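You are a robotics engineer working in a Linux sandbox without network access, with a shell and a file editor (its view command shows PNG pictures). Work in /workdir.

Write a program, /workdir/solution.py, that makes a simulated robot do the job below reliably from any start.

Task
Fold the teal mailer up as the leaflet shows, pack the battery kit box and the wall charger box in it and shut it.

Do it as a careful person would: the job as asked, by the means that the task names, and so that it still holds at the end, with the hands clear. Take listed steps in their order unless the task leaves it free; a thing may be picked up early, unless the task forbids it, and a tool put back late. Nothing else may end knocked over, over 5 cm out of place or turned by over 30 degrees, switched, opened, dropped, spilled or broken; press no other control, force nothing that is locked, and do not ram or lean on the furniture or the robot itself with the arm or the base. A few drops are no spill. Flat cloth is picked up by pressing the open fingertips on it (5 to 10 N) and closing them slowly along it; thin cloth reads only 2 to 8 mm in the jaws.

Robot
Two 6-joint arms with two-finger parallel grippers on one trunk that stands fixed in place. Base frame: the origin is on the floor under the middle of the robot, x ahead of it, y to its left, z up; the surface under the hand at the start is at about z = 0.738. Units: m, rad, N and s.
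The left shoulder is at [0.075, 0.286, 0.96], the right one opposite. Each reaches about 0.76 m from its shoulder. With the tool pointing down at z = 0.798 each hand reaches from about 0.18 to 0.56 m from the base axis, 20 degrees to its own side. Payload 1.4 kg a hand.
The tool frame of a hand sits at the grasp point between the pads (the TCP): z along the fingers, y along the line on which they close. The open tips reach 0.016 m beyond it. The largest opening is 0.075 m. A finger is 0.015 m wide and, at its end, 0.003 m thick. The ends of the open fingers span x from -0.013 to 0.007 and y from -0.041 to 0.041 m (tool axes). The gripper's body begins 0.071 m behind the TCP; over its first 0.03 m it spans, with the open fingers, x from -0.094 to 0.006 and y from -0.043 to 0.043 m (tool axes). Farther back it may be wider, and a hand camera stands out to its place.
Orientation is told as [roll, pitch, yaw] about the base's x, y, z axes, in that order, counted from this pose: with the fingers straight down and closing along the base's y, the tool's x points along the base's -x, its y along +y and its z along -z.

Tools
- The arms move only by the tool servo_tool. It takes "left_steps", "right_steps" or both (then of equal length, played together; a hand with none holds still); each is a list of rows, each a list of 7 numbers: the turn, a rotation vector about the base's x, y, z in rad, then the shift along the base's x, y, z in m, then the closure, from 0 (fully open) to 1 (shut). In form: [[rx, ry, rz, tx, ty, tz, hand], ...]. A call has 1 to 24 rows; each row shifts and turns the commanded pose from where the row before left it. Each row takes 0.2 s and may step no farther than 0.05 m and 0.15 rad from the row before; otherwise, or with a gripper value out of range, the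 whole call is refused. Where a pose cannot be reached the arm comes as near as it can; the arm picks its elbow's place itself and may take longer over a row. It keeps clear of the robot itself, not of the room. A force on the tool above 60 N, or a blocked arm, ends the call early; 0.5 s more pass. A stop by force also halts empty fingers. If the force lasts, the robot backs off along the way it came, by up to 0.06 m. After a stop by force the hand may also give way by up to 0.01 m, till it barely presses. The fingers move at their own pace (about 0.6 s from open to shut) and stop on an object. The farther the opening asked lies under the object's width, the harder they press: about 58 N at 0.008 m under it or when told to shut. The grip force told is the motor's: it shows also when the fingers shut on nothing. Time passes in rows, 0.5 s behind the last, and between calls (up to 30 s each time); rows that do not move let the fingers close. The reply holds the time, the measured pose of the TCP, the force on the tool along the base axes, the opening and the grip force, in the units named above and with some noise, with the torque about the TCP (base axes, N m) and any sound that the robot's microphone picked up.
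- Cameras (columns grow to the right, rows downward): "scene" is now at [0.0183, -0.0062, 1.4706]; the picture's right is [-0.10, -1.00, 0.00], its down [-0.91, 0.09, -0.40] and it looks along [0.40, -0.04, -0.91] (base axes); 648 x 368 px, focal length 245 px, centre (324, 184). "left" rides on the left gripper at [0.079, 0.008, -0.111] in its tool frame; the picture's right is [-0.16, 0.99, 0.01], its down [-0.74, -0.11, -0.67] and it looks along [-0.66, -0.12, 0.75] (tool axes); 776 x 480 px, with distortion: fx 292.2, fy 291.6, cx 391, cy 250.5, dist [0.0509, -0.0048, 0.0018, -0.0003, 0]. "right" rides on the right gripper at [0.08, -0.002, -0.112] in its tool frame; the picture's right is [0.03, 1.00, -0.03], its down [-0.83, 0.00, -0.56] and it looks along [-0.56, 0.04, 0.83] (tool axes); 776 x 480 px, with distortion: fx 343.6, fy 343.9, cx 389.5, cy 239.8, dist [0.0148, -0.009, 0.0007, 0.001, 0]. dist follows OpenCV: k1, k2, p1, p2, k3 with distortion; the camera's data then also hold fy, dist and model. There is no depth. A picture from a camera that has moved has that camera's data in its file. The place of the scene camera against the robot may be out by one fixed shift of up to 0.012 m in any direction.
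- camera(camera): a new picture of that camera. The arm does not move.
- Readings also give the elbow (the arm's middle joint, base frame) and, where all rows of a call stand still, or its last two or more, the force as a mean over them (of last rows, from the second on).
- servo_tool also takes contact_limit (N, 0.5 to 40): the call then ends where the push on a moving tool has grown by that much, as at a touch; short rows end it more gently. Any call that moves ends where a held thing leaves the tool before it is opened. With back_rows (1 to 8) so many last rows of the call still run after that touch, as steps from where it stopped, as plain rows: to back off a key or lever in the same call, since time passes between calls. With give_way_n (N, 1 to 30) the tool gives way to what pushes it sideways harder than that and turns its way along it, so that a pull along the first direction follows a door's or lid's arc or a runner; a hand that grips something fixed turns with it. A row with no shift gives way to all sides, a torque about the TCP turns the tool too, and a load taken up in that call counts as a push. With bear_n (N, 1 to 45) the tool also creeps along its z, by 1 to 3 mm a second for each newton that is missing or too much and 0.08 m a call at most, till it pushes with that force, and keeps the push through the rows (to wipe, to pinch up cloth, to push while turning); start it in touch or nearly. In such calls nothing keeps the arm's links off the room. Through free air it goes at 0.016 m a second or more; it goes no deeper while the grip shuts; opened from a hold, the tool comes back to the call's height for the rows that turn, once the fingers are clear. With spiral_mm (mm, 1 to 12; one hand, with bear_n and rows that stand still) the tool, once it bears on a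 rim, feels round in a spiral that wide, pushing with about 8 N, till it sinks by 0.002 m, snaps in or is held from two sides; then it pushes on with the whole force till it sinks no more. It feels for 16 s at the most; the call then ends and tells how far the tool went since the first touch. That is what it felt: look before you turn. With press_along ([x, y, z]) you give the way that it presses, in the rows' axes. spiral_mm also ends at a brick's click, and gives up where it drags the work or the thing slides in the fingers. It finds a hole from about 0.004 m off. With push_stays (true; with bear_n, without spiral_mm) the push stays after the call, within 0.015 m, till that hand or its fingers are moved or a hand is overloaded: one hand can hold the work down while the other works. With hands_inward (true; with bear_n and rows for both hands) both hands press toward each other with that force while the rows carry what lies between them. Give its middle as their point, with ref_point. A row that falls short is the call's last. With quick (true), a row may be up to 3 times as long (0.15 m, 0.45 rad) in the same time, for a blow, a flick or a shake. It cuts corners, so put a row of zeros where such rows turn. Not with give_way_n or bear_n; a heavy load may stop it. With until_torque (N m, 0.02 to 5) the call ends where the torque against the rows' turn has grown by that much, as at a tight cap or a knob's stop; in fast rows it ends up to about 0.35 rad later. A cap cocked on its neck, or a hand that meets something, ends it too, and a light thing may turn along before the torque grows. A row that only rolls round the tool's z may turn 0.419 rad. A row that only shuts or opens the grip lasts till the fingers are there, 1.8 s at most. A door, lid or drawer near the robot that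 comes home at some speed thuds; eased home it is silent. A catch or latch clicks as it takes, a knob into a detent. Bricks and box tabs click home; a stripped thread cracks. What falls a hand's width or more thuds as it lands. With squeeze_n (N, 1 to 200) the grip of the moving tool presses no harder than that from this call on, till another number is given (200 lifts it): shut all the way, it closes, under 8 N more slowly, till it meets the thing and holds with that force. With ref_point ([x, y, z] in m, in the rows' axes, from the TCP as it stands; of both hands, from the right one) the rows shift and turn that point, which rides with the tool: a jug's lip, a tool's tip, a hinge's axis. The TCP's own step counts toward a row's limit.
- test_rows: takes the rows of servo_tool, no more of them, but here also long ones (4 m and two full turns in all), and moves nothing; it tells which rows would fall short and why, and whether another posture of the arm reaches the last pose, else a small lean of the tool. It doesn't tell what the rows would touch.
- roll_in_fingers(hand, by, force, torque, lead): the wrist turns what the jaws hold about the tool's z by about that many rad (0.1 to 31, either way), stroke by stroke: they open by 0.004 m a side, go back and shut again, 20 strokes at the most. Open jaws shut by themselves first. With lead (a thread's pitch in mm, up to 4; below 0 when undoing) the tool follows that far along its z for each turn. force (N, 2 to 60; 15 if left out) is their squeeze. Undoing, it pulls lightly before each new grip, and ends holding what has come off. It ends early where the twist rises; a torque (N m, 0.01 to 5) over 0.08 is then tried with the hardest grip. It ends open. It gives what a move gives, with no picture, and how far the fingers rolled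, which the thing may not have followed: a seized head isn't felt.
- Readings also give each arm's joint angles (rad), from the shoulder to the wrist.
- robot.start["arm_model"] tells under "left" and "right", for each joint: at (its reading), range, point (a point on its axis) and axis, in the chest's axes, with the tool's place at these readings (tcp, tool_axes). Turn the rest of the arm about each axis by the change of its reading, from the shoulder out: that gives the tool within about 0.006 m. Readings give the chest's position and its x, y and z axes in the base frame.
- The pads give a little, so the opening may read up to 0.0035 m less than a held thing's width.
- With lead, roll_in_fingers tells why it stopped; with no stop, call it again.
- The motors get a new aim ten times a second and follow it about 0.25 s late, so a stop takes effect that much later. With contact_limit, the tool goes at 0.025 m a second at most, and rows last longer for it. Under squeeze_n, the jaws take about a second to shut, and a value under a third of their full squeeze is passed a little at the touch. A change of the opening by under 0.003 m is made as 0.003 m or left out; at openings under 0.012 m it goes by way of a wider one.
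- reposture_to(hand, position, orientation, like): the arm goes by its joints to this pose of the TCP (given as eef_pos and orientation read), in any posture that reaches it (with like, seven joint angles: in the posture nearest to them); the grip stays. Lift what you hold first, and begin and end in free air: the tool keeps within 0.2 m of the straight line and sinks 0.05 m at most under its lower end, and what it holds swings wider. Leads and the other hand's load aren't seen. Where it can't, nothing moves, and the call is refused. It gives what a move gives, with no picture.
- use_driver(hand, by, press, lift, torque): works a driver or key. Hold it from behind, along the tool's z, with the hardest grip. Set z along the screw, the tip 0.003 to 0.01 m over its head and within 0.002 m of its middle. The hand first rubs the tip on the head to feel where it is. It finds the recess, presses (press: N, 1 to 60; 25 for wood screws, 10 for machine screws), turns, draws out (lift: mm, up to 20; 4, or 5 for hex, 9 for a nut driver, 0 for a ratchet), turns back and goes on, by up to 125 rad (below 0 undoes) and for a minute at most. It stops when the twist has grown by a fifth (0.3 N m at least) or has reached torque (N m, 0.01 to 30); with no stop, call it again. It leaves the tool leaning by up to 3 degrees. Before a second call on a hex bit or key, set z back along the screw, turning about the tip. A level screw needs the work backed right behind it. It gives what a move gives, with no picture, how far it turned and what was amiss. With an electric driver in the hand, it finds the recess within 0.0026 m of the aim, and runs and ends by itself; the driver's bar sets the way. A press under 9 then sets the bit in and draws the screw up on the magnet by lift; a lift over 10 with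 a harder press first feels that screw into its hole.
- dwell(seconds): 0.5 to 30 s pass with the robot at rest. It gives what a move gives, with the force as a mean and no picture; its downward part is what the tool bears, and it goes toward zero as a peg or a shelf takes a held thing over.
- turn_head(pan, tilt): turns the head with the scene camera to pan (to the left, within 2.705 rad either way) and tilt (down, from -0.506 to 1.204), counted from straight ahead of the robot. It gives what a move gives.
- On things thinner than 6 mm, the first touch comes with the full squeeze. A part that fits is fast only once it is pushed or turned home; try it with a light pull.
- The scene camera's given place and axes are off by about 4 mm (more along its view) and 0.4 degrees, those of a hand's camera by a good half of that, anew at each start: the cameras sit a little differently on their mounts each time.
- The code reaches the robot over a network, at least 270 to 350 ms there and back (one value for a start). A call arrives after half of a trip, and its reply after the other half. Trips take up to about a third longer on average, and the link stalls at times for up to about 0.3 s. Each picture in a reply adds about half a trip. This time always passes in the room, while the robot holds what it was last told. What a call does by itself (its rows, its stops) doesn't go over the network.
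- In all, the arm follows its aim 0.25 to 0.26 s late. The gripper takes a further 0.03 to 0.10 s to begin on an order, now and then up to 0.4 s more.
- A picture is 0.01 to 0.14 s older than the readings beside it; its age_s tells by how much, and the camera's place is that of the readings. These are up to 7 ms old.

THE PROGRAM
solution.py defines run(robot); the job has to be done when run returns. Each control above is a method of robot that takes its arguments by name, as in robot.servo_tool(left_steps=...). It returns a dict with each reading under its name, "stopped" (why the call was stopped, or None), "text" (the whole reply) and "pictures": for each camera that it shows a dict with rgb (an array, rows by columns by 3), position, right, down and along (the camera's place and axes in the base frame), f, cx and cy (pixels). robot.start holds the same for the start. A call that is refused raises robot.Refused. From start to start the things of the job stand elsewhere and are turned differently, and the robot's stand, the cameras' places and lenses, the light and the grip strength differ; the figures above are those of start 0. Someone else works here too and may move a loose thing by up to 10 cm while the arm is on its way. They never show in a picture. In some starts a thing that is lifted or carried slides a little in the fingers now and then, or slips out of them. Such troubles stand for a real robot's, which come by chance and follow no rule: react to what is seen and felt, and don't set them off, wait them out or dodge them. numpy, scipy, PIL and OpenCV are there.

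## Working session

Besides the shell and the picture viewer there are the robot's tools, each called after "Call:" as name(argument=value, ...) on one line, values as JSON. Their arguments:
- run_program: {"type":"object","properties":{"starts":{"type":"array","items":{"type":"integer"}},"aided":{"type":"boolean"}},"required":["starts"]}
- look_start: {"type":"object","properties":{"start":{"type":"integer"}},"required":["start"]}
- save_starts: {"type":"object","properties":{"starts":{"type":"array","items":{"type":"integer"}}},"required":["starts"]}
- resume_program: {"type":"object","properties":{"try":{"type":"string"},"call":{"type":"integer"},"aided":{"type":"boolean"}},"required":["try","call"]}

Start 0 reads:
time_s: 0.0
left_eef_pos: [0.261, 0.0741, 0.9815]
left_orientation: [-0.005, 0.004, -0.01]
left_force: [0.1, 0.9, 0.6]
left_moment: [-0.03, 0.02, -0.01]
left_width: 0.075
left_finger_force: 0.2
left_joint angles: [0.744, 0.232, 0.0, 1.559, 1.349, 1.566, 0.733]
left_elbow: [0.1199, 0.2451, 1.2168]
right_eef_pos: [0.3014, -0.1383, 1.0184]
right_orientation: [0.009, 0.007, 0.01]
right_force: [0.2, 0.1, -0.1]
right_moment: [-0.01, 0.01, 0.0]
right_width: 0.075
right_finger_force: 0.1
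right_joint angles: [0.511, 0.229, 0.0, 1.419, 1.496, 1.559, 0.499]
right_elbow: [0.1299, -0.2609, 1.217]
chest position: [-0.0001, -0.0001, 0.9601]
chest axes: [[1.0, -0.0004, 0.0], [0.0004, 1.0, 0.0], [0.0, 0.0, 1.0]]
head pan, tilt: [-0.096, 1.155]
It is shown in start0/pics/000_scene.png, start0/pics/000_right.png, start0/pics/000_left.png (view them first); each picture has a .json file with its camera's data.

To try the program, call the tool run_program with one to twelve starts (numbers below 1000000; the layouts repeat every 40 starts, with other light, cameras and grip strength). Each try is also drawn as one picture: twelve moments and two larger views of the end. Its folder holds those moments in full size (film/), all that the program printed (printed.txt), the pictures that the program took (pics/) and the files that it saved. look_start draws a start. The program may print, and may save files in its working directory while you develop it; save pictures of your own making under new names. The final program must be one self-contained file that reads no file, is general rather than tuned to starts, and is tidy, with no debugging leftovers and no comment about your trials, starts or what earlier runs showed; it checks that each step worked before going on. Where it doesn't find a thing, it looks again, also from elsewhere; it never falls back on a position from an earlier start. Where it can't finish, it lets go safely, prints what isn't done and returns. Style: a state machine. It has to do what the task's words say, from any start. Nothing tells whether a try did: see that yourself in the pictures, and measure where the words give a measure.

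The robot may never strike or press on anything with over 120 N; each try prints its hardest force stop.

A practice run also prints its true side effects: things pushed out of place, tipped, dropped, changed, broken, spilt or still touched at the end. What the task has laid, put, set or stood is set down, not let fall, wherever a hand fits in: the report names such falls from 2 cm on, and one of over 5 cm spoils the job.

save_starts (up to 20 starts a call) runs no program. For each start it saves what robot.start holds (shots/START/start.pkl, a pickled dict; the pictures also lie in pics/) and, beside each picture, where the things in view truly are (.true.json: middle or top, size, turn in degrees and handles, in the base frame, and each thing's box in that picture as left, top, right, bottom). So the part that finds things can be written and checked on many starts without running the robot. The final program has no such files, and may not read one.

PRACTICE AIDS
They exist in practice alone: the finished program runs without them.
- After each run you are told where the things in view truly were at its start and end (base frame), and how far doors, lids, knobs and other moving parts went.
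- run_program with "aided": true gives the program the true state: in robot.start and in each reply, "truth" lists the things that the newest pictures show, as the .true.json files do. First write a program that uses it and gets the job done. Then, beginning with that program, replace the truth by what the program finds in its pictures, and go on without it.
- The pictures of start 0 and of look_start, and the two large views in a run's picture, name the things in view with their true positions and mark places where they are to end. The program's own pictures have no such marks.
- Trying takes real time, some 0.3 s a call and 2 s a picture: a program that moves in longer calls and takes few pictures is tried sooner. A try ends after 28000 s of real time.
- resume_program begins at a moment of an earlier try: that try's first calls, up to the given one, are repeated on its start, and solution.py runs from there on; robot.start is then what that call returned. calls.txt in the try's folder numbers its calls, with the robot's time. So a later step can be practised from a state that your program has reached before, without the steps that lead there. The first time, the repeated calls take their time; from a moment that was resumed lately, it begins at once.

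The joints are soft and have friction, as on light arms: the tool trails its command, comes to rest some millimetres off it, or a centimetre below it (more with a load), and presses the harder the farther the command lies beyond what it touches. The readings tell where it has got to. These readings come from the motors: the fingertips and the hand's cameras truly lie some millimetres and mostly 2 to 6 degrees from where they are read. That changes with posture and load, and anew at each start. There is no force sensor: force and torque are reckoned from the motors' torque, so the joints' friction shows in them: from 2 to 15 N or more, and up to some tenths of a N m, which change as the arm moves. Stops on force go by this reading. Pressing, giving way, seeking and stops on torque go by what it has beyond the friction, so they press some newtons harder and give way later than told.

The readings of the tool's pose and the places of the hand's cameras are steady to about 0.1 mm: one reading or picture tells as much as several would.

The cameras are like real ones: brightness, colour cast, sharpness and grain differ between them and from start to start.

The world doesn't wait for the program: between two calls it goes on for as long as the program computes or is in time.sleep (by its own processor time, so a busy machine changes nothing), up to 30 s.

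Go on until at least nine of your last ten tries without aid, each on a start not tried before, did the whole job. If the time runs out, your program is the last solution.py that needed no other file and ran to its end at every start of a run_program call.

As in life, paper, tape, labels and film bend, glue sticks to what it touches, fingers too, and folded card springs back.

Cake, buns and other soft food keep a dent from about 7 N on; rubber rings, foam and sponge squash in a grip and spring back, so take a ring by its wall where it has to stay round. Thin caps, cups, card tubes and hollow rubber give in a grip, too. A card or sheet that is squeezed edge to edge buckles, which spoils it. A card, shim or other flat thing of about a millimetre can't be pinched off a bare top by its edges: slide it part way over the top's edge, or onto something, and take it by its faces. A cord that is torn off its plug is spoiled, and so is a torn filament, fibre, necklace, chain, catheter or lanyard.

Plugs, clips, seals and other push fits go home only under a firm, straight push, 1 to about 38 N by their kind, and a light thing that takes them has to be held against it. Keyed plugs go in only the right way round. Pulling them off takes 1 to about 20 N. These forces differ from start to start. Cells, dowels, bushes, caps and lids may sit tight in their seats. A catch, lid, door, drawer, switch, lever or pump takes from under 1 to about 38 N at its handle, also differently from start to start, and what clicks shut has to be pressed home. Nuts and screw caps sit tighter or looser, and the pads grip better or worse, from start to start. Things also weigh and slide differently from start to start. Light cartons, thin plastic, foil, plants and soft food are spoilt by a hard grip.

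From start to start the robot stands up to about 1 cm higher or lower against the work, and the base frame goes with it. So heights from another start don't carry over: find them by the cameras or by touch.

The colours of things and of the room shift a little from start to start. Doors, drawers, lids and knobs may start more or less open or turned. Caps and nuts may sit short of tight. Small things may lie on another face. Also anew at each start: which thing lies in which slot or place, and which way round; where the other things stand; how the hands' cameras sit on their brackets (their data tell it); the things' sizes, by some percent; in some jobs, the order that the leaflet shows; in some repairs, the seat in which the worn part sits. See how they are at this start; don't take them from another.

```bash
cd /workdir; ls -laR . | head -50; cat start0/pics/*.json; nproc; free -g; python3 -V; pip list 2>/dev/null | head -50
```

```text
.:
total 16
drwxr-xr-x  4 agent agent 4096 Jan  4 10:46 .
drwxr-xr-x 22 root  root  4096 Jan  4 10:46 ..
drwxr-xr-x  2 agent agent 4096 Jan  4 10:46 pics
drwxr-xr-x  3 agent agent 4096 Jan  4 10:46 start0

./pics:
total 8
drwxr-xr-x 2 agent agent 4096 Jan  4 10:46 .
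drwxr-xr-x 4 agent agent 4096 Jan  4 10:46 ..

./start0:
total 12
drwxr-xr-x 3 agent agent 4096 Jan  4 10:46 .
drwxr-xr-x 4 agent agent 4096 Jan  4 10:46 ..
drwxr-xr-x 2 agent agent 4096 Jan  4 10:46 pics

./start0/pics:
total 1384
drwxr-xr-x 2 agent agent   4096 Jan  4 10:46 .
drwxr-xr-x 3 agent agent   4096 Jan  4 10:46 ..
-rw-r--r-- 1 agent agent    278 Jan  1  1970 000_left.json
-rw-r--r-- 1 agent agent 494138 Jan  1  1970 000_left.png
-rw-r--r-- 1 agent agent    272 Jan  1  1970 000_right.json
-rw-r--r-- 1 agent agent 512730 Jan  1  1970 000_right.png
-rw-r--r-- 1 agent agent    200 Jan  1  1970 000_scene.json
-rw-r--r-- 1 agent agent 384606 Jan  1  1970 000_scene.png
{"position": [0.1821, 0.083, 1.0926], "right": [0.1728, 0.9848, -0.0174], "down": [0.7386, -0.1179, 0.6637], "along": [0.6516, -0.1275, -0.7478], "f": 292.2, "cx": 391.0, "cy": 250.5, "fy": 291.6, "dist": [0.0509, -0.0048, 0.0018, -0.0003, 0], "model": "radial", "age_s": 0.024}{"position": [0.2223, -0.1419, 1.13], "right": [-0.0355, 0.9986, 0.0388], "down": [0.8307, 0.0079, 0.5567], "along": [0.5557, 0.052, -0.8298], "f": 343.6, "cx": 389.5, "cy": 239.8, "fy": 343.9, "dist": [0.0148, -0.009, 0.0007, 0.001, 0], "model": "radial", "age_s": 0.046}{"position": [0.0183, -0.0062, 1.4706], "right": [-0.0961, -0.9954, 0.0], "down": [-0.9105, 0.0879, -0.4041], "along": [0.4022, -0.0388, -0.9147], "f": 245.1, "cx": 324.0, "cy": 184.0, "age_s": 0.045}2
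               total        used        free      shared  buff/cache   available
Mem:               3           0           3           0           0           3
Swap:              0           0           0
Python 3.13.15
```

View /workdir/start0/pics/000_scene.png

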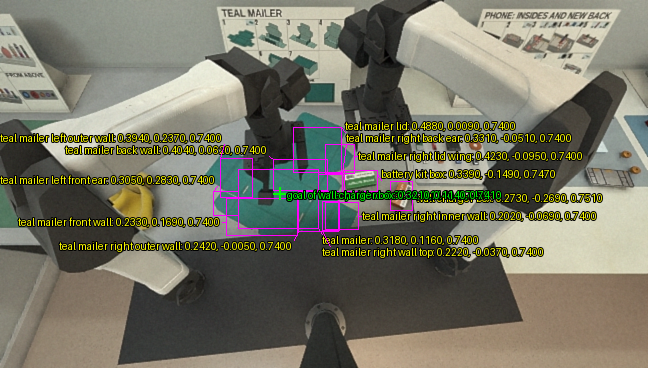

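View /workdir/start0/pics/000_right.png

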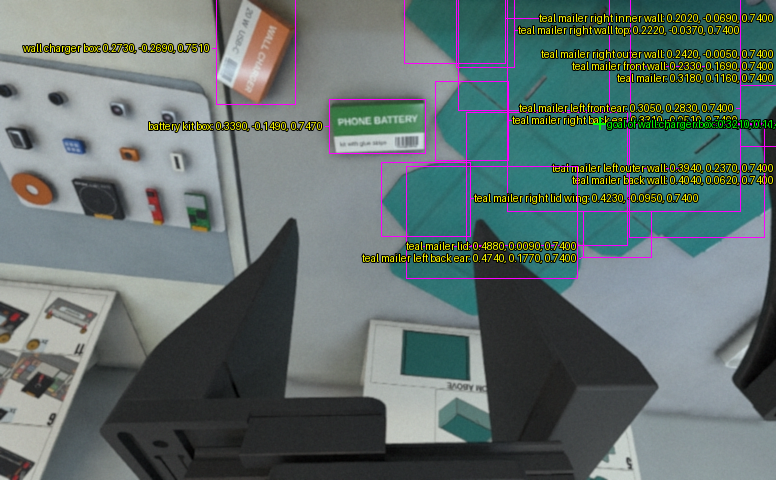

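View /workdir/start0/pics/000_left.png

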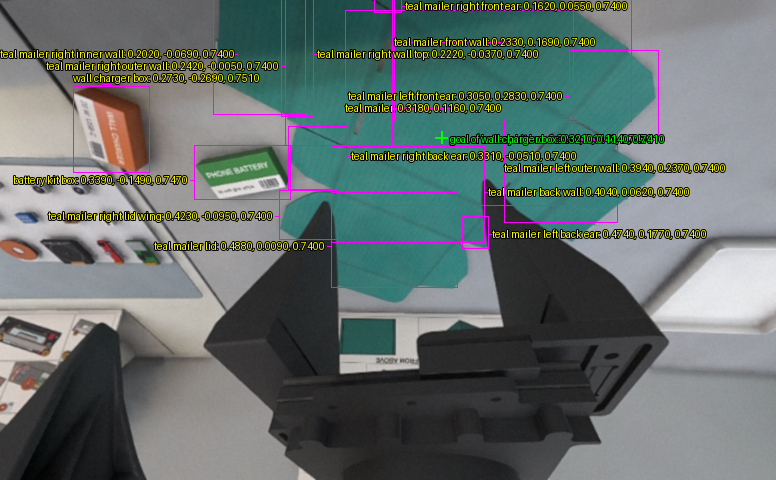

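Call:
save_starts(starts=[0,1,2,3,4,5,6,7,8,9,10,11,12,13,14,15,16,17,18,19])

```text
shots/0: start.pkl, pics/000_scene.true.json, pics/000_right.true.json, pics/000_left.true.json
shots/1: start.pkl, pics/000_scene.true.json, pics/000_right.true.json, pics/000_left.true.json
shots/2: start.pkl, pics/000_scene.true.json, pics/000_right.true.json, pics/000_left.true.json
shots/3: start.pkl, pics/000_scene.true.json, pics/000_right.true.json, pics/000_left.true.json
shots/4: start.pkl, pics/000_scene.true.json, pics/000_right.true.json, pics/000_left.true.json
shots/5: start.pkl, pics/000_scene.true.json, pics/000_right.true.json, pics/000_left.true.json
shots/6: start.pkl, pics/000_scene.true.json, pics/000_right.true.json, pics/000_left.true.json
shots/7: start.pkl, pics/000_scene.true.json, pics/000_right.true.json, pics/000_left.true.json
shots/8: start.pkl, pics/000_scene.true.json, pics/000_right.true.json, pics/000_left.true.json
shots/9: start.pkl, pics/000_scene.true.json, pics/000_right.true.json, pics/000_left.true.json
shots/10: start.pkl, pics/000_scene.true.json, pics/000_right.true.json, pics/000_left.true.json
shots/11: start.pkl, pics/000_scene.true.json, pics/000_right.true.json, pics/000_left.true.json
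shots/12: start.pkl, pics/000_scene.true.json, pics/000_right.true.json, pics/000_left.true.json
shots/13: start.pkl, pics/000_scene.true.json, pics/000_right.true.json, pics/000_left.true.json
shots/14: start.pkl, pics/000_scene.true.json, pics/000_right.true.json, pics/000_left.true.json
shots/15: start.pkl, pics/000_scene.true.json, pics/000_right.true.json, pics/000_left.true.json
shots/16: start.pkl, pics/000_scene.true.json, pics/000_right.true.json, pics/000_left.true.json
shots/17: start.pkl, pics/000_scene.true.json, pics/000_right.true.json, pics/000_left.true.json
shots/18: start.pkl, pics/000_scene.true.json, pics/000_right.true.json, pics/000_left.true.json
shots/19: start.pkl, pics/000_scene.true.json, pics/000_right.true.json, pics/000_left.true.json
```

Call:
look_start(start=1)

```text
time_s: 0.0
left_eef_pos: [0.3284, 0.2211, 0.9479]
left_orientation: [0.011, -0.002, -0.01]
left_force: [0.1, -0.2, 0.0]
left_moment: [0.01, 0.01, 0.02]
left_width: 0.075
left_finger_force: 0.0
left_joint angles: [0.253, 0.197, 0.0, 1.735, 1.21, 1.581, 0.244]
left_elbow: [0.1299, 0.282, 1.2191]
right_eef_pos: [0.2864, -0.4309, 0.9853]
right_orientation: [0.002, 0.012, -0.01]
right_force: [0.3, -0.6, 0.3]
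right_moment: [-0.03, 0.0, 0.02]
right_width: 0.075
right_finger_force: 0.0
right_joint angles: [-0.449, 0.119, 0.0, 1.681, 1.353, 1.574, -0.44]
right_elbow: [0.106, -0.3221, 1.222]
chest position: [-0.0002, -0.0, 0.9597]
chest axes: [[1.0, -0.0005, 0.0], [0.0005, 1.0, 0.0], [0.0, 0.0, 1.0]]
head pan, tilt: [0.347, 1.087]
pictures: runs/002_start1/pics/000_scene.png, runs/002_start1/pics/000_right.png, runs/002_start1/pics/000_left.png
```

```bash
cd /workdir; python3 -c "
import json,pickle
d=json.load(open('shots/0/pics/000_scene.true.json'))
print(type(d))
if isinstance(d,dict):
  for k,v in d.items(): print(k,v)
else:
  for v in d: print(v)
s=pickle.load(open('shots/0/start.pkl','rb'))
for k,v in s.items():
    if k!='pictures': print(k,v)
"; python3 -c "import cv2,scipy,numpy,PIL;print(cv2.__version__,scipy.__version__,numpy.__version__)"; python3 -c "import matplotlib" ; python3 -c "import mujoco"; python3 -c "import torch"
```

```text
<class 'dict'>
time_s 0.0
things [{'name': 'teal mailer', 'centre': [0.318, 0.116, 0.74], 'size': [0.216, 0.133, 0.003], 'yaw': -122.0, 'tilt': 0, 'foot_top_z': [0.738, 0.741], 'box': [238, 169, 318, 228]}, {'name': 'battery kit box', 'centre': [0.339, -0.149, 0.747], 'size': [0.098, 0.049, 0.018], 'yaw': 95.0, 'tilt': 0, 'foot_top_z': [0.738, 0.756], 'box': [344, 170, 377, 191]}, {'name': 'teal mailer inside', 'top': [0.321, 0.114, 0.741], 'size': [0.172, 0.106], 'yaw': -122.0}, {'name': 'wall charger box', 'centre': [0.273, -0.269, 0.751], 'size': [0.077, 0.043, 0.026], 'yaw': -31.0, 'tilt': 0, 'foot_top_z': [0.738, 0.764], 'box': [390, 181, 412, 210]}, {'name': 'teal mailer right outer wall', 'centre': [0.242, -0.005, 0.74], 'moves': 'turns', 'axis': [-0.85, 0.53, 0.0], 'pivot': [0.261, 0.024, 0.74], 'now': 0.0, 'shut_open': [90.0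, 0.0], 'box': [298, 191, 338, 231]}, {'name': 'teal mailer right front ear', 'centre': [0.162, 0.055, 0.74], 'handles': [[0.152, 0.032, 0.74]], 'moves': 'turns', 'axis': [-0.85, 0.53, 0.0], 'pivot': [0.176, 0.081, 0.74], 'now': -0.0, 'shut_open': [90.0, 0.0]}, {'name': 'teal mailer front wall', 'centre': [0.233, 0.169, 0.74], 'moves': 'turns', 'axis': [0.53, 0.85, 0.0], 'pivot': [0.262, 0.151, 0.74], 'now': 0.0, 'shut_open': [90.0, 0.0], 'box': [226, 198, 297, 235]}, {'name': 'teal mailer right wall top', 'centre': [0.222, -0.037, 0.74], 'moves': 'turns', 'axis': [-0.85, 0.53, 0.0], 'pivot': [0.224, -0.034, 0.74], 'now': 0.0, 'shut_open': [90.0, 0.0], 'box': [322, 201, 339, 230]}, {'name': 'teal mailer right back ear', 'centre': [0.331, -0.051, 0.74], 'handles': [[0.314, -0.07, 0.74]], 'moves': 'turns', 'axis': [-0.85, 0.53, 0.0], 'pivot': [0.349, -0.027, 0.74], 'now': 0.0, 'shut_open': [90.0, 0.0], 'box': [318, 174, 342, 197]}, {'name': 'teal mailer back wall', 'centre': [0.404, 0.062, 0.74], 'moves': 'turns', 'axis': [-0.53, -0.85, 0.0], 'pivot': [0.374, 0.081, 0.74], 'now': -0.0, 'shut_open': [90.0, 0.0], 'box': [273, 159, 327, 190]}, {'name': 'teal mailer right inner wall', 'centre': [0.202, -0.069, 0.74], 'handles': [[0.188, -0.091, 0.74]], 'moves': 'turns', 'axis': [-0.85, 0.53, 0.0], 'pivot': [0.22, -0.04, 0.74], 'now': 0.0, 'shut_open': [90.0, 0.0], 'box': [325, 202, 358, 229]}, {'name': 'teal mailer right lid wing', 'centre': [0.423, -0.095, 0.74], 'handles': [[0.421, -0.125, 0.74]], 'moves': 'turns', 'axis': [-0.85, 0.53, 0.0], 'pivot': [0.435, -0.072, 0.74], 'now': 0.0, 'shut_open': [90.0, 0.0], 'box': [325, 144, 354, 173]}, {'name': 'teal mailer left outer wall', 'centre': [0.394, 0.237, 0.74], 'moves': 'turns', 'axis': [0.85, -0.53, 0.0], 'pivot': [0.376, 0.208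, 0.74], 'now': 0.0, 'shut_open': [90.0, 0.0], 'box': [220, 158, 252, 197]}, {'name': 'teal mailer left front ear', 'centre': [0.305, 0.283, 0.74], 'handles': [[0.322, 0.302, 0.74]], 'moves': 'turns', 'axis': [0.85, -0.53, 0.0], 'pivot': [0.288, 0.259, 0.74], 'now': -0.0, 'shut_open': [90.0, 0.0], 'box': [213, 191, 238, 215]}, {'name': 'teal mailer lid', 'centre': [0.488, 0.009, 0.74], 'moves': 'turns', 'axis': [-0.53, -0.85, 0.0], 'pivot': [0.433, 0.044, 0.74], 'now': -0.0, 'shut_open': [90.0, 0.0], 'box': [293, 127, 341, 172]}, {'name': 'teal mailer left back ear', 'centre': [0.474, 0.177, 0.74], 'handles': [[0.484, 0.2, 0.74]], 'moves': 'turns', 'axis': [0.85, -0.53, 0.0], 'pivot': [0.46, 0.151, 0.74], 'now': 0.0, 'shut_open': [90.0, 0.0]}]
stopped None
text time_s: 0.0
left_eef_pos: [0.261, 0.0741, 0.9815]
left_orientation: [-0.005, 0.004, -0.01]
left_force: [0.1, 0.9, 0.6]
left_moment: [-0.03, 0.02, -0.01]
left_width: 0.075
left_finger_force: 0.2
left_joint angles: [0.744, 0.232, 0.0, 1.559, 1.349, 1.566, 0.733]
left_elbow: [0.1199, 0.2451, 1.2168]
right_eef_pos: [0.3014, -0.1383, 1.0184]
right_orientation: [0.009, 0.007, 0.01]
right_force: [0.2, 0.1, -0.1]
right_moment: [-0.01, 0.01, 0.0]
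right_width: 0.075
right_finger_force: 0.1
right_joint angles: [0.511, 0.229, 0.0, 1.419, 1.496, 1.559, 0.499]
right_elbow: [0.1299, -0.2609, 1.217]
chest position: [-0.0001, -0.0001, 0.9601]
chest axes: [[1.0, -0.0004, 0.0], [0.0004, 1.0, 0.0], [0.0, 0.0, 1.0]]
head pan, tilt: [-0.096, 1.155]
time_s 0.0
left_eef_pos [0.261, 0.0741, 0.9815]
left_orientation [-0.005, 0.004, -0.01]
left_force [0.1, 0.9, 0.6]
left_moment [-0.03, 0.02, -0.01]
left_width 0.075
left_finger_force 0.2
left_joint angles [0.744, 0.232, 0.0, 1.559, 1.349, 1.566, 0.733]
left_elbow [0.1199, 0.2451, 1.2168]
right_eef_pos [0.3014, -0.1383, 1.0184]
right_orientation [0.009, 0.007, 0.01]
right_force [0.2, 0.1, -0.1]
right_moment [-0.01, 0.01, 0.0]
right_width 0.075
right_finger_force 0.1
right_joint angles [0.511, 0.229, 0.0, 1.419, 1.496, 1.559, 0.499]
right_elbow [0.1299, -0.2609, 1.217]
chest position [-0.0001, -0.0001, 0.9601]
chest axes [[1.0, -0.0004, 0.0], [0.0004, 1.0, 0.0], [0.0, 0.0, 1.0]]
head pan, tilt [-0.096, 1.155]
arm_model {'left': {'at': [0.74281, 0.23265, 0.0, 1.55823, 1.34914, 1.56469, 0.73251], 'range': [[-2.58309, 3.01942], [-1.53589, 2.05949], [0.0, 0.0], [0.03491, 3.05433], [-1.53589, 1.53589], [0.03491, 3.10669], [-2.05949, 2.05949]], 'point': [[0.06, 0.3, -0.0409], [0.0747, 0.2865, 0.0], [0.0747, 0.2865, 0.0], [0.1195, 0.2453, 0.2569], [0.3053, 0.0747, 0.262], [0.3345, 0.0479, 0.188], [0.3053, 0.0745, 0.1527]], 'axis': [[0.0, 0.0, -1.0], [0.6763, 0.7366, 0.0], [0.0, 0.0, 0.0], [0.6763, 0.7366, 0.0], [0.6763, 0.7366, 0.0], [0.7366, -0.6763, 0.0016], [0.0029, 0.0055, 1.0]], 'slides': [False, False, False, False, False, False, False], 'tcp': [0.2609, 0.0742, 0.0218], 'tool_axes': [[-0.9999, 0.0103, 0.0028], [0.0103, 0.9999, -0.0056], [-0.0029, -0.0055, -1.0]]}, 'right': {'at': [0.51051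, 0.22899, 0.0, 1.41878, 1.49592, 1.55875, 0.49934], 'range': [[-2.58309, 3.01942], [-1.53589, 2.05949], [0.0, 0.0], [0.03491, 3.05433], [-1.53589, 1.53589], [0.03491, 3.10669], [-2.05949, 2.05949]], 'point': [[0.06, -0.3, -0.0409], [0.0774, -0.2902, 0.0], [0.0774, -0.2902, 0.0], [0.1297, -0.2609, 0.2571], [0.3469, -0.1393, 0.2981], [0.3812, -0.1201, 0.224], [0.3465, -0.1391, 0.1888]], 'axis': [[0.0, 0.0, 1.0], [-0.4886, 0.8725, 0.0], [0.0, 0.0, 0.0], [-0.4886, 0.8725, 0.0], [-0.4886, 0.8725, 0.0], [-0.8725, -0.4886, 0.0021], [-0.0077, 0.0095, -0.9999]], 'slides': [False, False, False, False, False, False, False], 'tcp': [0.3015, -0.1383, 0.0581], 'tool_axes': [[-0.9999, -0.0112, 0.0076], [-0.0111, 0.9999, 0.0096], [-0.0077, 0.0095, -0.9999]]}}
4.12.0 1.16.1 2.3.5Traceback (most recent call last):
  File "<string>", line 1, in <module>
    import matplotlib
ModuleNotFoundError: No module named 'matplotlib'
Traceback (most recent call last):
  File "<string>", line 1, in <module>
    import torch
ModuleNotFoundError: No module named 'torch'
```

View /workdir/shots/1/pics/000_scene.png

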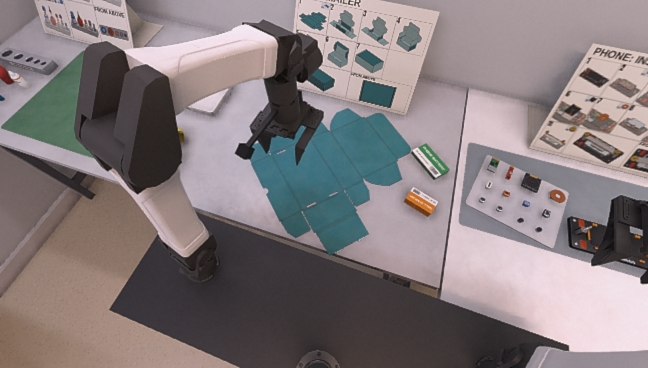

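Call:
save_starts(starts=[20,21,22,23,24,25,26,27,28,29,30,31,32,33,34,35,36,37,38,39])

```text
shots/20: start.pkl, pics/000_scene.true.json, pics/000_right.true.json, pics/000_left.true.json
shots/21: start.pkl, pics/000_scene.true.json, pics/000_right.true.json, pics/000_left.true.json
shots/22: start.pkl, pics/000_scene.true.json, pics/000_right.true.json, pics/000_left.true.json
shots/23: start.pkl, pics/000_scene.true.json, pics/000_right.true.json, pics/000_left.true.json
shots/24: start.pkl, pics/000_scene.true.json, pics/000_right.true.json, pics/000_left.true.json
shots/25: start.pkl, pics/000_scene.true.json, pics/000_right.true.json, pics/000_left.true.json
shots/26: start.pkl, pics/000_scene.true.json, pics/000_right.true.json, pics/000_left.true.json
shots/27: start.pkl, pics/000_scene.true.json, pics/000_right.true.json, pics/000_left.true.json
shots/28: start.pkl, pics/000_scene.true.json, pics/000_right.true.json, pics/000_left.true.json
shots/29: start.pkl, pics/000_scene.true.json, pics/000_right.true.json, pics/000_left.true.json
shots/30: start.pkl, pics/000_scene.true.json, pics/000_right.true.json, pics/000_left.true.json
shots/31: start.pkl, pics/000_scene.true.json, pics/000_right.true.json, pics/000_left.true.json
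shots/32: start.pkl, pics/000_scene.true.json, pics/000_right.true.json, pics/000_left.true.json
shots/33: start.pkl, pics/000_scene.true.json, pics/000_right.true.json, pics/000_left.true.json
shots/34: start.pkl, pics/000_scene.true.json, pics/000_right.true.json, pics/000_left.true.json
shots/35: start.pkl, pics/000_scene.true.json, pics/000_right.true.json, pics/000_left.true.json
shots/36: start.pkl, pics/000_scene.true.json, pics/000_right.true.json, pics/000_left.true.json
shots/37: start.pkl, pics/000_scene.true.json, pics/000_right.true.json, pics/000_left.true.json
shots/38: start.pkl, pics/000_scene.true.json, pics/000_right.true.json, pics/000_left.true.json
shots/39: start.pkl, pics/000_scene.true.json, pics/000_right.true.json, pics/000_left.true.json
```

```bash
cd /workdir; python3 -c "import mujoco; print(mujoco.__version__)"; cat > summ.py <<'E'
import json,pickle,glob
import numpy as np
names=set()
for s in range(40):
    T={}
    try:
        for c in ['scene','left','right']:
            for t in json.load(open(f'shots/{s}/pics/000_{c}.true.json'))['things']: T[t['name']]=t
    except FileNotFoundError: continue
    names|=set(T)
    def f(n):
        t=T.get(n)
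        return '-' if t is None else f"{t['centre']} {t['size']} {t['yaw']}"
    print(s,f('teal mailer'),'|',f('battery kit box'),'|',f('wall charger box'))
print(sorted(names))
E
python3 summ.py
```

```text
3.10.0
0 [0.318, 0.116, 0.74] [0.216, 0.133, 0.003] -122.0 | [0.339, -0.149, 0.747] [0.098, 0.049, 0.018] 95.0 | [0.273, -0.269, 0.751] [0.077, 0.043, 0.026] -31.0
1 [0.413, 0.207, 0.74] [0.216, 0.133, 0.003] -132.0 | [0.57, -0.133, 0.747] [0.11, 0.055, 0.017] -131.0 | [0.423, -0.131, 0.752] [0.077, 0.043, 0.028] 73.0
2 [0.398, 0.146, 0.751] [0.216, 0.133, 0.003] -84.0 | [0.638, -0.102, 0.758] [0.108, 0.054, 0.018] -115.0 | [0.327, -0.211, 0.763] [0.085, 0.048, 0.027] 118.0
3 [0.421, 0.124, 0.732] [0.216, 0.133, 0.003] -131.0 | [0.324, -0.155, 0.739] [0.11, 0.055, 0.017] -22.0 | [0.501, -0.213, 0.743] [0.08, 0.045, 0.024] -34.0
4 [0.393, 0.126, 0.741] [0.216, 0.133, 0.003] -85.0 | [0.324, -0.21, 0.748] [0.101, 0.051, 0.017] 74.0 | [0.576, -0.09, 0.752] [0.08, 0.045, 0.025] 21.0
5 [0.388, 0.237, 0.735] [0.216, 0.133, 0.003] -88.0 | [0.305, -0.188, 0.743] [0.104, 0.052, 0.018] 89.0 | [0.553, -0.145, 0.746] [0.079, 0.044, 0.026] -173.0
6 [0.4, 0.192, 0.741] [0.216, 0.133, 0.003] -95.0 | [0.56, -0.074, 0.749] [0.106, 0.053, 0.019] 154.0 | [0.361, -0.144, 0.753] [0.088, 0.049, 0.027] -142.0
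7 [0.438, 0.148, 0.75] [0.216, 0.133, 0.003] -71.0 | [0.616, -0.101, 0.757] [0.108, 0.054, 0.017] 77.0 | [0.403, -0.141, 0.761] [0.079, 0.044, 0.025] -179.0
8 [0.423, 0.217, 0.74] [0.216, 0.133, 0.003] -103.0 | [0.3, -0.073, 0.749] [0.106, 0.053, 0.019] 81.0 | [0.523, -0.101, 0.753] [0.076, 0.043, 0.028] -1.0
9 [0.447, 0.158, 0.743] [0.216, 0.133, 0.003] -133.0 | [0.364, -0.176, 0.751] [0.097, 0.049, 0.018] -142.0 | [0.612, -0.173, 0.755] [0.076, 0.043, 0.027] 112.0
10 [0.311, 0.294, 0.744] [0.216, 0.133, 0.003] -72.0 | [0.57, 0.053, 0.751] [0.096, 0.048, 0.018] -151.0 | [0.454, 0.027, 0.756] [0.082, 0.046, 0.028] -100.0
11 [0.377, 0.043, 0.745] [0.216, 0.133, 0.003] -93.0 | [0.283, -0.308, 0.754] [0.113, 0.056, 0.019] -103.0 | [0.588, -0.278, 0.758] [0.088, 0.049, 0.028] -14.0
12 [0.376, 0.172, 0.745] [0.216, 0.133, 0.003] -84.0 | [0.604, -0.058, 0.753] [0.107, 0.053, 0.018] -136.0 | [0.304, -0.104, 0.756] [0.079, 0.044, 0.025] 165.0
13 [0.401, 0.168, 0.736] [0.216, 0.133, 0.003] -85.0 | [0.398, -0.147, 0.744] [0.1, 0.05, 0.019] 66.0 | [0.498, -0.143, 0.747] [0.083, 0.046, 0.025] -176.0
14 [0.315, 0.16, 0.743] [0.216, 0.133, 0.003] -67.0 | [0.337, -0.135, 0.751] [0.104, 0.052, 0.017] 115.0 | [0.604, -0.099, 0.755] [0.085, 0.048, 0.026] -117.0
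15 [0.372, 0.142, 0.733] [0.216, 0.133, 0.003] -100.0 | [0.585, -0.191, 0.739] [0.105, 0.053, 0.017] 165.0 | [0.611, -0.091, 0.744] [0.079, 0.044, 0.025] 71.0
16 [0.42, 0.275, 0.74] [0.216, 0.133, 0.003] -57.0 | [0.351, -0.048, 0.749] [0.099, 0.05, 0.019] -21.0 | [0.625, -0.071, 0.752] [0.083, 0.047, 0.027] 81.0
17 [0.352, 0.317, 0.738] [0.216, 0.133, 0.003] -96.0 | [0.419, -0.043, 0.747] [0.099, 0.049, 0.019] -137.0 | [0.599, 0.084, 0.75] [0.088, 0.05, 0.026] 45.0
18 [0.28, 0.157, 0.733] [0.216, 0.133, 0.003] -101.0 | [0.293, -0.167, 0.74] [0.106, 0.053, 0.017] 106.0 | [0.395, -0.108, 0.745] [0.084, 0.047, 0.027] 139.0
19 [0.287, 0.159, 0.75] [0.216, 0.133, 0.003] -110.0 | [0.52, -0.091, 0.758] [0.111, 0.056, 0.018] -6.0 | [0.439, -0.169, 0.763] [0.084, 0.047, 0.027] 2.0
20 [0.354, 0.308, 0.75] [0.216, 0.133, 0.003] -99.0 | [0.366, -0.037, 0.756] [0.108, 0.054, 0.017] 107.0 | [0.548, 0.077, 0.761] [0.077, 0.043, 0.025] 68.0
21 [0.416, 0.169, 0.746] [0.216, 0.133, 0.003] -80.0 | [0.618, -0.127, 0.754] [0.097, 0.048, 0.018] -136.0 | [0.44, -0.171, 0.758] [0.087, 0.049, 0.026] 89.0
22 [0.297, 0.146, 0.734] [0.216, 0.133, 0.003] -73.0 | [0.577, -0.004, 0.741] [0.112, 0.056, 0.018] -49.0 | [0.449, -0.093, 0.745] [0.079, 0.044, 0.026] 87.0
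23 [0.319, 0.336, 0.746] [0.216, 0.133, 0.003] -90.0 | [0.308, -0.002, 0.754] [0.106, 0.053, 0.018] 82.0 | [0.637, 0.057, 0.757] [0.084, 0.047, 0.025] -151.0
24 [0.422, 0.194, 0.741] [0.216, 0.133, 0.003] -98.0 | [0.295, -0.148, 0.749] [0.107, 0.053, 0.018] -106.0 | [0.574, -0.078, 0.753] [0.077, 0.043, 0.026] 5.0
25 [0.388, 0.061, 0.741] [0.216, 0.133, 0.003] -97.0 | [0.363, -0.287, 0.749] [0.103, 0.052, 0.018] -110.0 | [0.474, -0.202, 0.752] [0.084, 0.047, 0.025] 157.0
26 [0.434, 0.151, 0.733] [0.216, 0.133, 0.003] -73.0 | [0.323, -0.101, 0.74] [0.1, 0.05, 0.017] 169.0 | [0.494, -0.211, 0.744] [0.087, 0.049, 0.025] 53.0
27 [0.336, 0.15, 0.733] [0.216, 0.133, 0.003] -87.0 | [0.521, -0.104, 0.741] [0.101, 0.051, 0.018] 102.0 | [0.351, -0.163, 0.744] [0.087, 0.049, 0.024] 53.0
28 [0.489, 0.113, 0.745] [0.216, 0.133, 0.003] -153.0 | [0.333, -0.204, 0.753] [0.099, 0.05, 0.019] -94.0 | [0.483, -0.238, 0.757] [0.077, 0.043, 0.027] -58.0
29 [0.385, 0.162, 0.74] [0.216, 0.133, 0.003] -101.0 | [0.331, -0.156, 0.747] [0.104, 0.052, 0.017] 60.0 | [0.487, -0.181, 0.753] [0.083, 0.047, 0.028] 85.0
30 [0.459, 0.14, 0.734] [0.216, 0.133, 0.003] -60.0 | [0.452, -0.095, 0.742] [0.097, 0.049, 0.019] -143.0 | [0.628, -0.125, 0.745] [0.082, 0.046, 0.025] 99.0
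31 [0.388, 0.172, 0.737] [0.216, 0.133, 0.003] -97.0 | [0.519, -0.106, 0.744] [0.109, 0.055, 0.017] 180.0 | [0.299, -0.139, 0.748] [0.085, 0.047, 0.026] 29.0
32 [0.435, 0.161, 0.741] [0.216, 0.133, 0.003] -100.0 | [0.587, -0.114, 0.748] [0.106, 0.053, 0.018] -18.0 | [0.451, -0.16, 0.752] [0.086, 0.048, 0.025] 73.0
33 [0.425, 0.071, 0.733] [0.216, 0.133, 0.003] -129.0 | [0.371, -0.209, 0.739] [0.098, 0.049, 0.017] -2.0 | [0.508, -0.258, 0.745] [0.083, 0.046, 0.027] -103.0
34 [0.373, 0.251, 0.736] [0.216, 0.133, 0.003] -83.0 | [0.383, -0.093, 0.743] [0.108, 0.054, 0.018] -13.0 | [0.579, -0.03, 0.746] [0.087, 0.049, 0.024] 41.0
35 [0.415, 0.032, 0.749] [0.216, 0.133, 0.003] -93.0 | [0.621, -0.221, 0.756] [0.099, 0.05, 0.017] -160.0 | [0.401, -0.259, 0.761] [0.086, 0.048, 0.027] 163.0
36 [0.379, 0.034, 0.74] [0.216, 0.133, 0.003] -98.0 | [0.299, -0.258, 0.748] [0.104, 0.052, 0.019] -162.0 | [0.557, -0.25, 0.751] [0.083, 0.047, 0.025] -41.0
37 [0.38, 0.199, 0.749] [0.216, 0.133, 0.003] -46.0 | [0.652, 0.108, 0.756] [0.098, 0.049, 0.017] -69.0 | [0.375, -0.105, 0.759] [0.088, 0.049, 0.025] 154.0
38 [0.353, 0.156, 0.743] [0.216, 0.133, 0.003] -83.0 | [0.324, -0.204, 0.751] [0.112, 0.056, 0.019] -27.0 | [0.548, -0.177, 0.754] [0.085, 0.048, 0.025] 137.0
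39 [0.301, 0.168, 0.75] [0.216, 0.133, 0.003] -88.0 | [0.573, -0.056, 0.757] [0.099, 0.049, 0.018] -155.0 | [0.412, -0.136, 0.76] [0.08, 0.045, 0.024] 76.0
['battery kit box', 'camera module', 'charging coil', 'charging port board', 'earpiece', 'lens ring', 'loudspeaker', 'parts carrier', 'phone battery pack', 'sim reader', 'teal mailer', 'teal mailer back wall', 'teal mailer front wall', 'teal mailer inside', 'teal mailer left back ear', 'teal mailer left front ear', 'teal mailer left inner wall', 'teal mailer left lid wing', 'teal mailer left outer wall', 'teal mailer left wall top', 'teal mailer lid', 'teal mailer right back ear', 'teal mailer right front ear', 'teal mailer right inner wall', 'teal mailer right lid wing', 'teal mailer right outer wall', 'teal mailer right wall top', 'teal mailer tuck flap', 'vibration motor', 'wall charger box', 'yellow cloth']
```

```bash
cd /workdir; cat > mont.py <<'E'
import sys,cv2,numpy as np
def mont(files,out,cols=2,scale=1.0,label=True):
    ims=[]
    for f in files:
        im=cv2.imread(f) if isinstance(f,str) else f
        if scale!=1: im=cv2.resize(im,None,fx=scale,fy=scale,interpolation=cv2.INTER_AREA if scale<1 else cv2.INTER_CUBIC)
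        if label and isinstance(f,str): cv2.putText(im,'/'.join(f.split('/')[-3:])[-40:],(3,12),0,0.4,(0,255,255),1)
        ims.append(im)
    h=max(i.shape[0] for i in ims);w=max(i.shape[1] for i in ims)
    rows=(len(ims)+cols-1)//cols
    M=np.zeros((rows*h,cols*w,3),np.uint8)
    for k,im in enumerate(ims):
        M[k//cols*h:k//cols*h+im.shape[0],k%cols*w:k%cols*w+im.shape[1]]=im
    cv2.imwrite(out,M)
if __name__=='__main__':
    mont(sys.argv[4:],sys.argv[1],int(sys.argv[2]),float(sys.argv[3]))
E
mkdir -p tmp; python3 mont.py tmp/m.png 3 1 shots/{2,3,10,11,16,18,23,28,37}/pics/000_scene.png
python3 - <<'E'
import json,numpy as np
acc={}
for s in range(40):
    T={}
    for c in ['scene','left','right']:
        for t in json.load(open(f'shots/{s}/pics/000_{c}.true.json'))['things']: T[t['name']]=t
    m=T['teal mailer'];c=np.array(m['centre'])
    a=np.array(T['teal mailer lid']['centre'])-c if 'teal mailer lid' in T else None
    if a is None: continue
    th=np.arctan2(a[1],a[0])
    R=np.array([[np.cos(th),-np.sin(th),0],[np.sin(th),np.cos(th),0],[0,0,1]])
    for n,t in T.items():
        if n.startswith('teal'):
            for k in ['centre','pivot','top']:
                if k in t: acc.setdefault((n,k),[]).append(R.T@(np.array(t[k])-c))
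            for i,h in enumerate(t.get('handles',[])): acc.setdefault((n,'h%d'%i),[]).append(R.T@(np.array(h)-c))
            if 'now' in t: acc.setdefault((n,'now'),[]).append(np.array([t['now'],*t['shut_open']])/1000)
for k in sorted(acc): print(k,len(acc[k]),np.round(np.mean(acc[k],0)*1000,1),np.round(np.std(acc[k],0)*1000,1))
E
```

```text
('teal mailer', 'centre') 8 [0. 0. 0.] [0. 0. 0.]
('teal mailer back wall', 'centre') 8 [ 1.012e+02 -1.000e-01  0.000e+00] [0.3 0.4 0. ]
('teal mailer back wall', 'now') 8 [ 0. 90.  0.] [0. 0. 0.]
('teal mailer back wall', 'pivot') 8 [66.4  0.1  0. ] [0.3 0.3 0. ]
('teal mailer front wall', 'centre') 8 [-1.007e+02  1.000e-01  0.000e+00] [0.5 0.4 0. ]
('teal mailer front wall', 'now') 8 [ 0. 90.  0.] [0. 0. 0.]
('teal mailer front wall', 'pivot') 8 [-66.4   0.    0. ] [0.3 0.2 0. ]
('teal mailer inside', 'top') 8 [ 4.  -0.1  1.1] [0.2 0.5 0.3]
('teal mailer left back ear', 'centre') 8 [ 99.7 135.    0. ] [0.3 0.4 0. ]
('teal mailer left back ear', 'h0') 8 [ 95.9 159.4   0. ] [0.4 0.4 0. ]
('teal mailer left back ear', 'now') 8 [ 0. 90.  0.] [0. 0. 0.]
('teal mailer left back ear', 'pivot') 8 [101.8 104.9   0. ] [0.3 0.3 0. ]
('teal mailer left front ear', 'centre') 7 [-99.5 135.    0. ] [0.2 0.4 0. ]
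('teal mailer left front ear', 'h0') 7 [-95.4 159.4   0. ] [0.4 0.3 0. ]
('teal mailer left front ear', 'now') 7 [ 0. 90.  0.] [0. 0. 0.]
('teal mailer left front ear', 'pivot') 7 [-101.6  104.8    0. ] [0.3 0.3 0. ]
('teal mailer left inner wall', 'centre') 6 [2.000e-01 2.181e+02 0.000e+00] [0.5 0.2 0. ]
('teal mailer left inner wall', 'h0') 6 [  0.  244.4   0. ] [0.5 0.3 0. ]
('teal mailer left inner wall', 'now') 6 [ 0. 90.  0.] [0. 0. 0.]
('teal mailer left inner wall', 'pivot') 6 [  0.3 184.3   0. ] [0.3 0.3 0. ]
('teal mailer left lid wing', 'centre') 3 [201.4 123.1   0. ] [0.1 0.1 0. ]
('teal mailer left lid wing', 'h0') 3 [215.1 149.    0. ] [0.3 0.3 0. ]
('teal mailer left lid wing', 'now') 3 [ 0. 90.  0.] [0. 0. 0.]
('teal mailer left lid wing', 'pivot') 3 [198.6  97.4   0. ] [0.1 0.2 0. ]
('teal mailer left outer wall', 'centre') 8 [1.00e-01 1.43e+02 0.00e+00] [0.4 0.3 0. ]
('teal mailer left outer wall', 'now') 8 [ 0. 90.  0.] [0. 0. 0.]
('teal mailer left outer wall', 'pivot') 8 [  0.  108.4   0. ] [0.3 0.2 0. ]
('teal mailer left wall top', 'centre') 7 [  0.3 181.    0. ] [0.5 0.3 0. ]
('teal mailer left wall top', 'now') 7 [ 0. 90.  0.] [0. 0. 0.]
('teal mailer left wall top', 'pivot') 7 [  0.3 177.1   0. ] [0.2 0.3 0. ]
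('teal mailer lid', 'centre') 8 [200.7   0.    0. ] [0.3 0.  0. ]
('teal mailer lid', 'now') 8 [ 0. 90.  0.] [0. 0. 0.]
('teal mailer lid', 'pivot') 8 [1.356e+02 1.000e-01 0.000e+00] [0.3 0.4 0. ]
('teal mailer right back ear', 'centre') 6 [  99.7 -134.7    0. ] [0.3 0.3 0. ]
('teal mailer right back ear', 'h0') 6 [  95.8 -159.6    0. ] [0.1 0.3 0. ]
('teal mailer right back ear', 'now') 6 [ 0. 90.  0.] [0. 0. 0.]
('teal mailer right back ear', 'pivot') 6 [ 102.  -104.9    0. ] [0.3 0.3 0. ]
('teal mailer right front ear', 'centre') 6 [ -99.5 -135.1    0. ] [0.4 0.5 0. ]
('teal mailer right front ear', 'h0') 6 [ -95.7 -159.5    0. ] [0.3 0.4 0. ]
('teal mailer right front ear', 'now') 6 [ 0. 90.  0.] [0. 0. 0.]
('teal mailer right front ear', 'pivot') 6 [-101.7 -105.1    0. ] [0.2 0.2 0. ]
('teal mailer right inner wall', 'centre') 2 [   0.3 -218.3    0. ] [0.1 0.1 0. ]
('teal mailer right inner wall', 'h0') 2 [ 2.000e-01 -2.443e+02  0.000e+00] [0.1 0.1 0. ]
('teal mailer right inner wall', 'now') 2 [ 0. 90.  0.] [0. 0. 0.]
('teal mailer right inner wall', 'pivot') 2 [   0.2 -184.4    0. ] [0.1 0.2 0. ]
('teal mailer right lid wing', 'centre') 1 [ 201.3 -122.6    0. ] [0. 0. 0.]
('teal mailer right lid wing', 'h0') 1 [ 215.5 -149.1    0. ] [0. 0. 0.]
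('teal mailer right lid wing', 'now') 1 [ 0. 90.  0.] [0. 0. 0.]
('teal mailer right lid wing', 'pivot') 1 [199.2 -96.8   0. ] [0. 0. 0.]
('teal mailer right outer wall', 'centre') 6 [ 1.000e-01 -1.432e+02  0.000e+00] [0.3 0.3 0. ]
('teal mailer right outer wall', 'now') 6 [ 0. 90.  0.] [0. 0. 0.]
('teal mailer right outer wall', 'pivot') 6 [ 1.000e-01 -1.084e+02  0.000e+00] [0.4 0.1 0. ]
('teal mailer right wall top', 'centre') 5 [ 1.00e-01 -1.81e+02  0.00e+00] [0.2 0.2 0. ]
('teal mailer right wall top', 'now') 5 [ 0. 90.  0.] [0. 0. 0.]
('teal mailer right wall top', 'pivot') 5 [ 1.000e-01 -1.776e+02  0.000e+00] [0.4 0.5 0. ]
('teal mailer tuck flap', 'centre') 1 [2.967e+02 2.000e-01 0.000e+00] [0. 0. 0.]
('teal mailer tuck flap', 'h0') 1 [319.8   0.5   0. ] [0. 0. 0.]
('teal mailer tuck flap', 'now') 1 [ 0. 90.  0.] [0. 0. 0.]
('teal mailer tuck flap', 'pivot') 1 [265.4   0.3   0. ] [0. 0. 0.]
```

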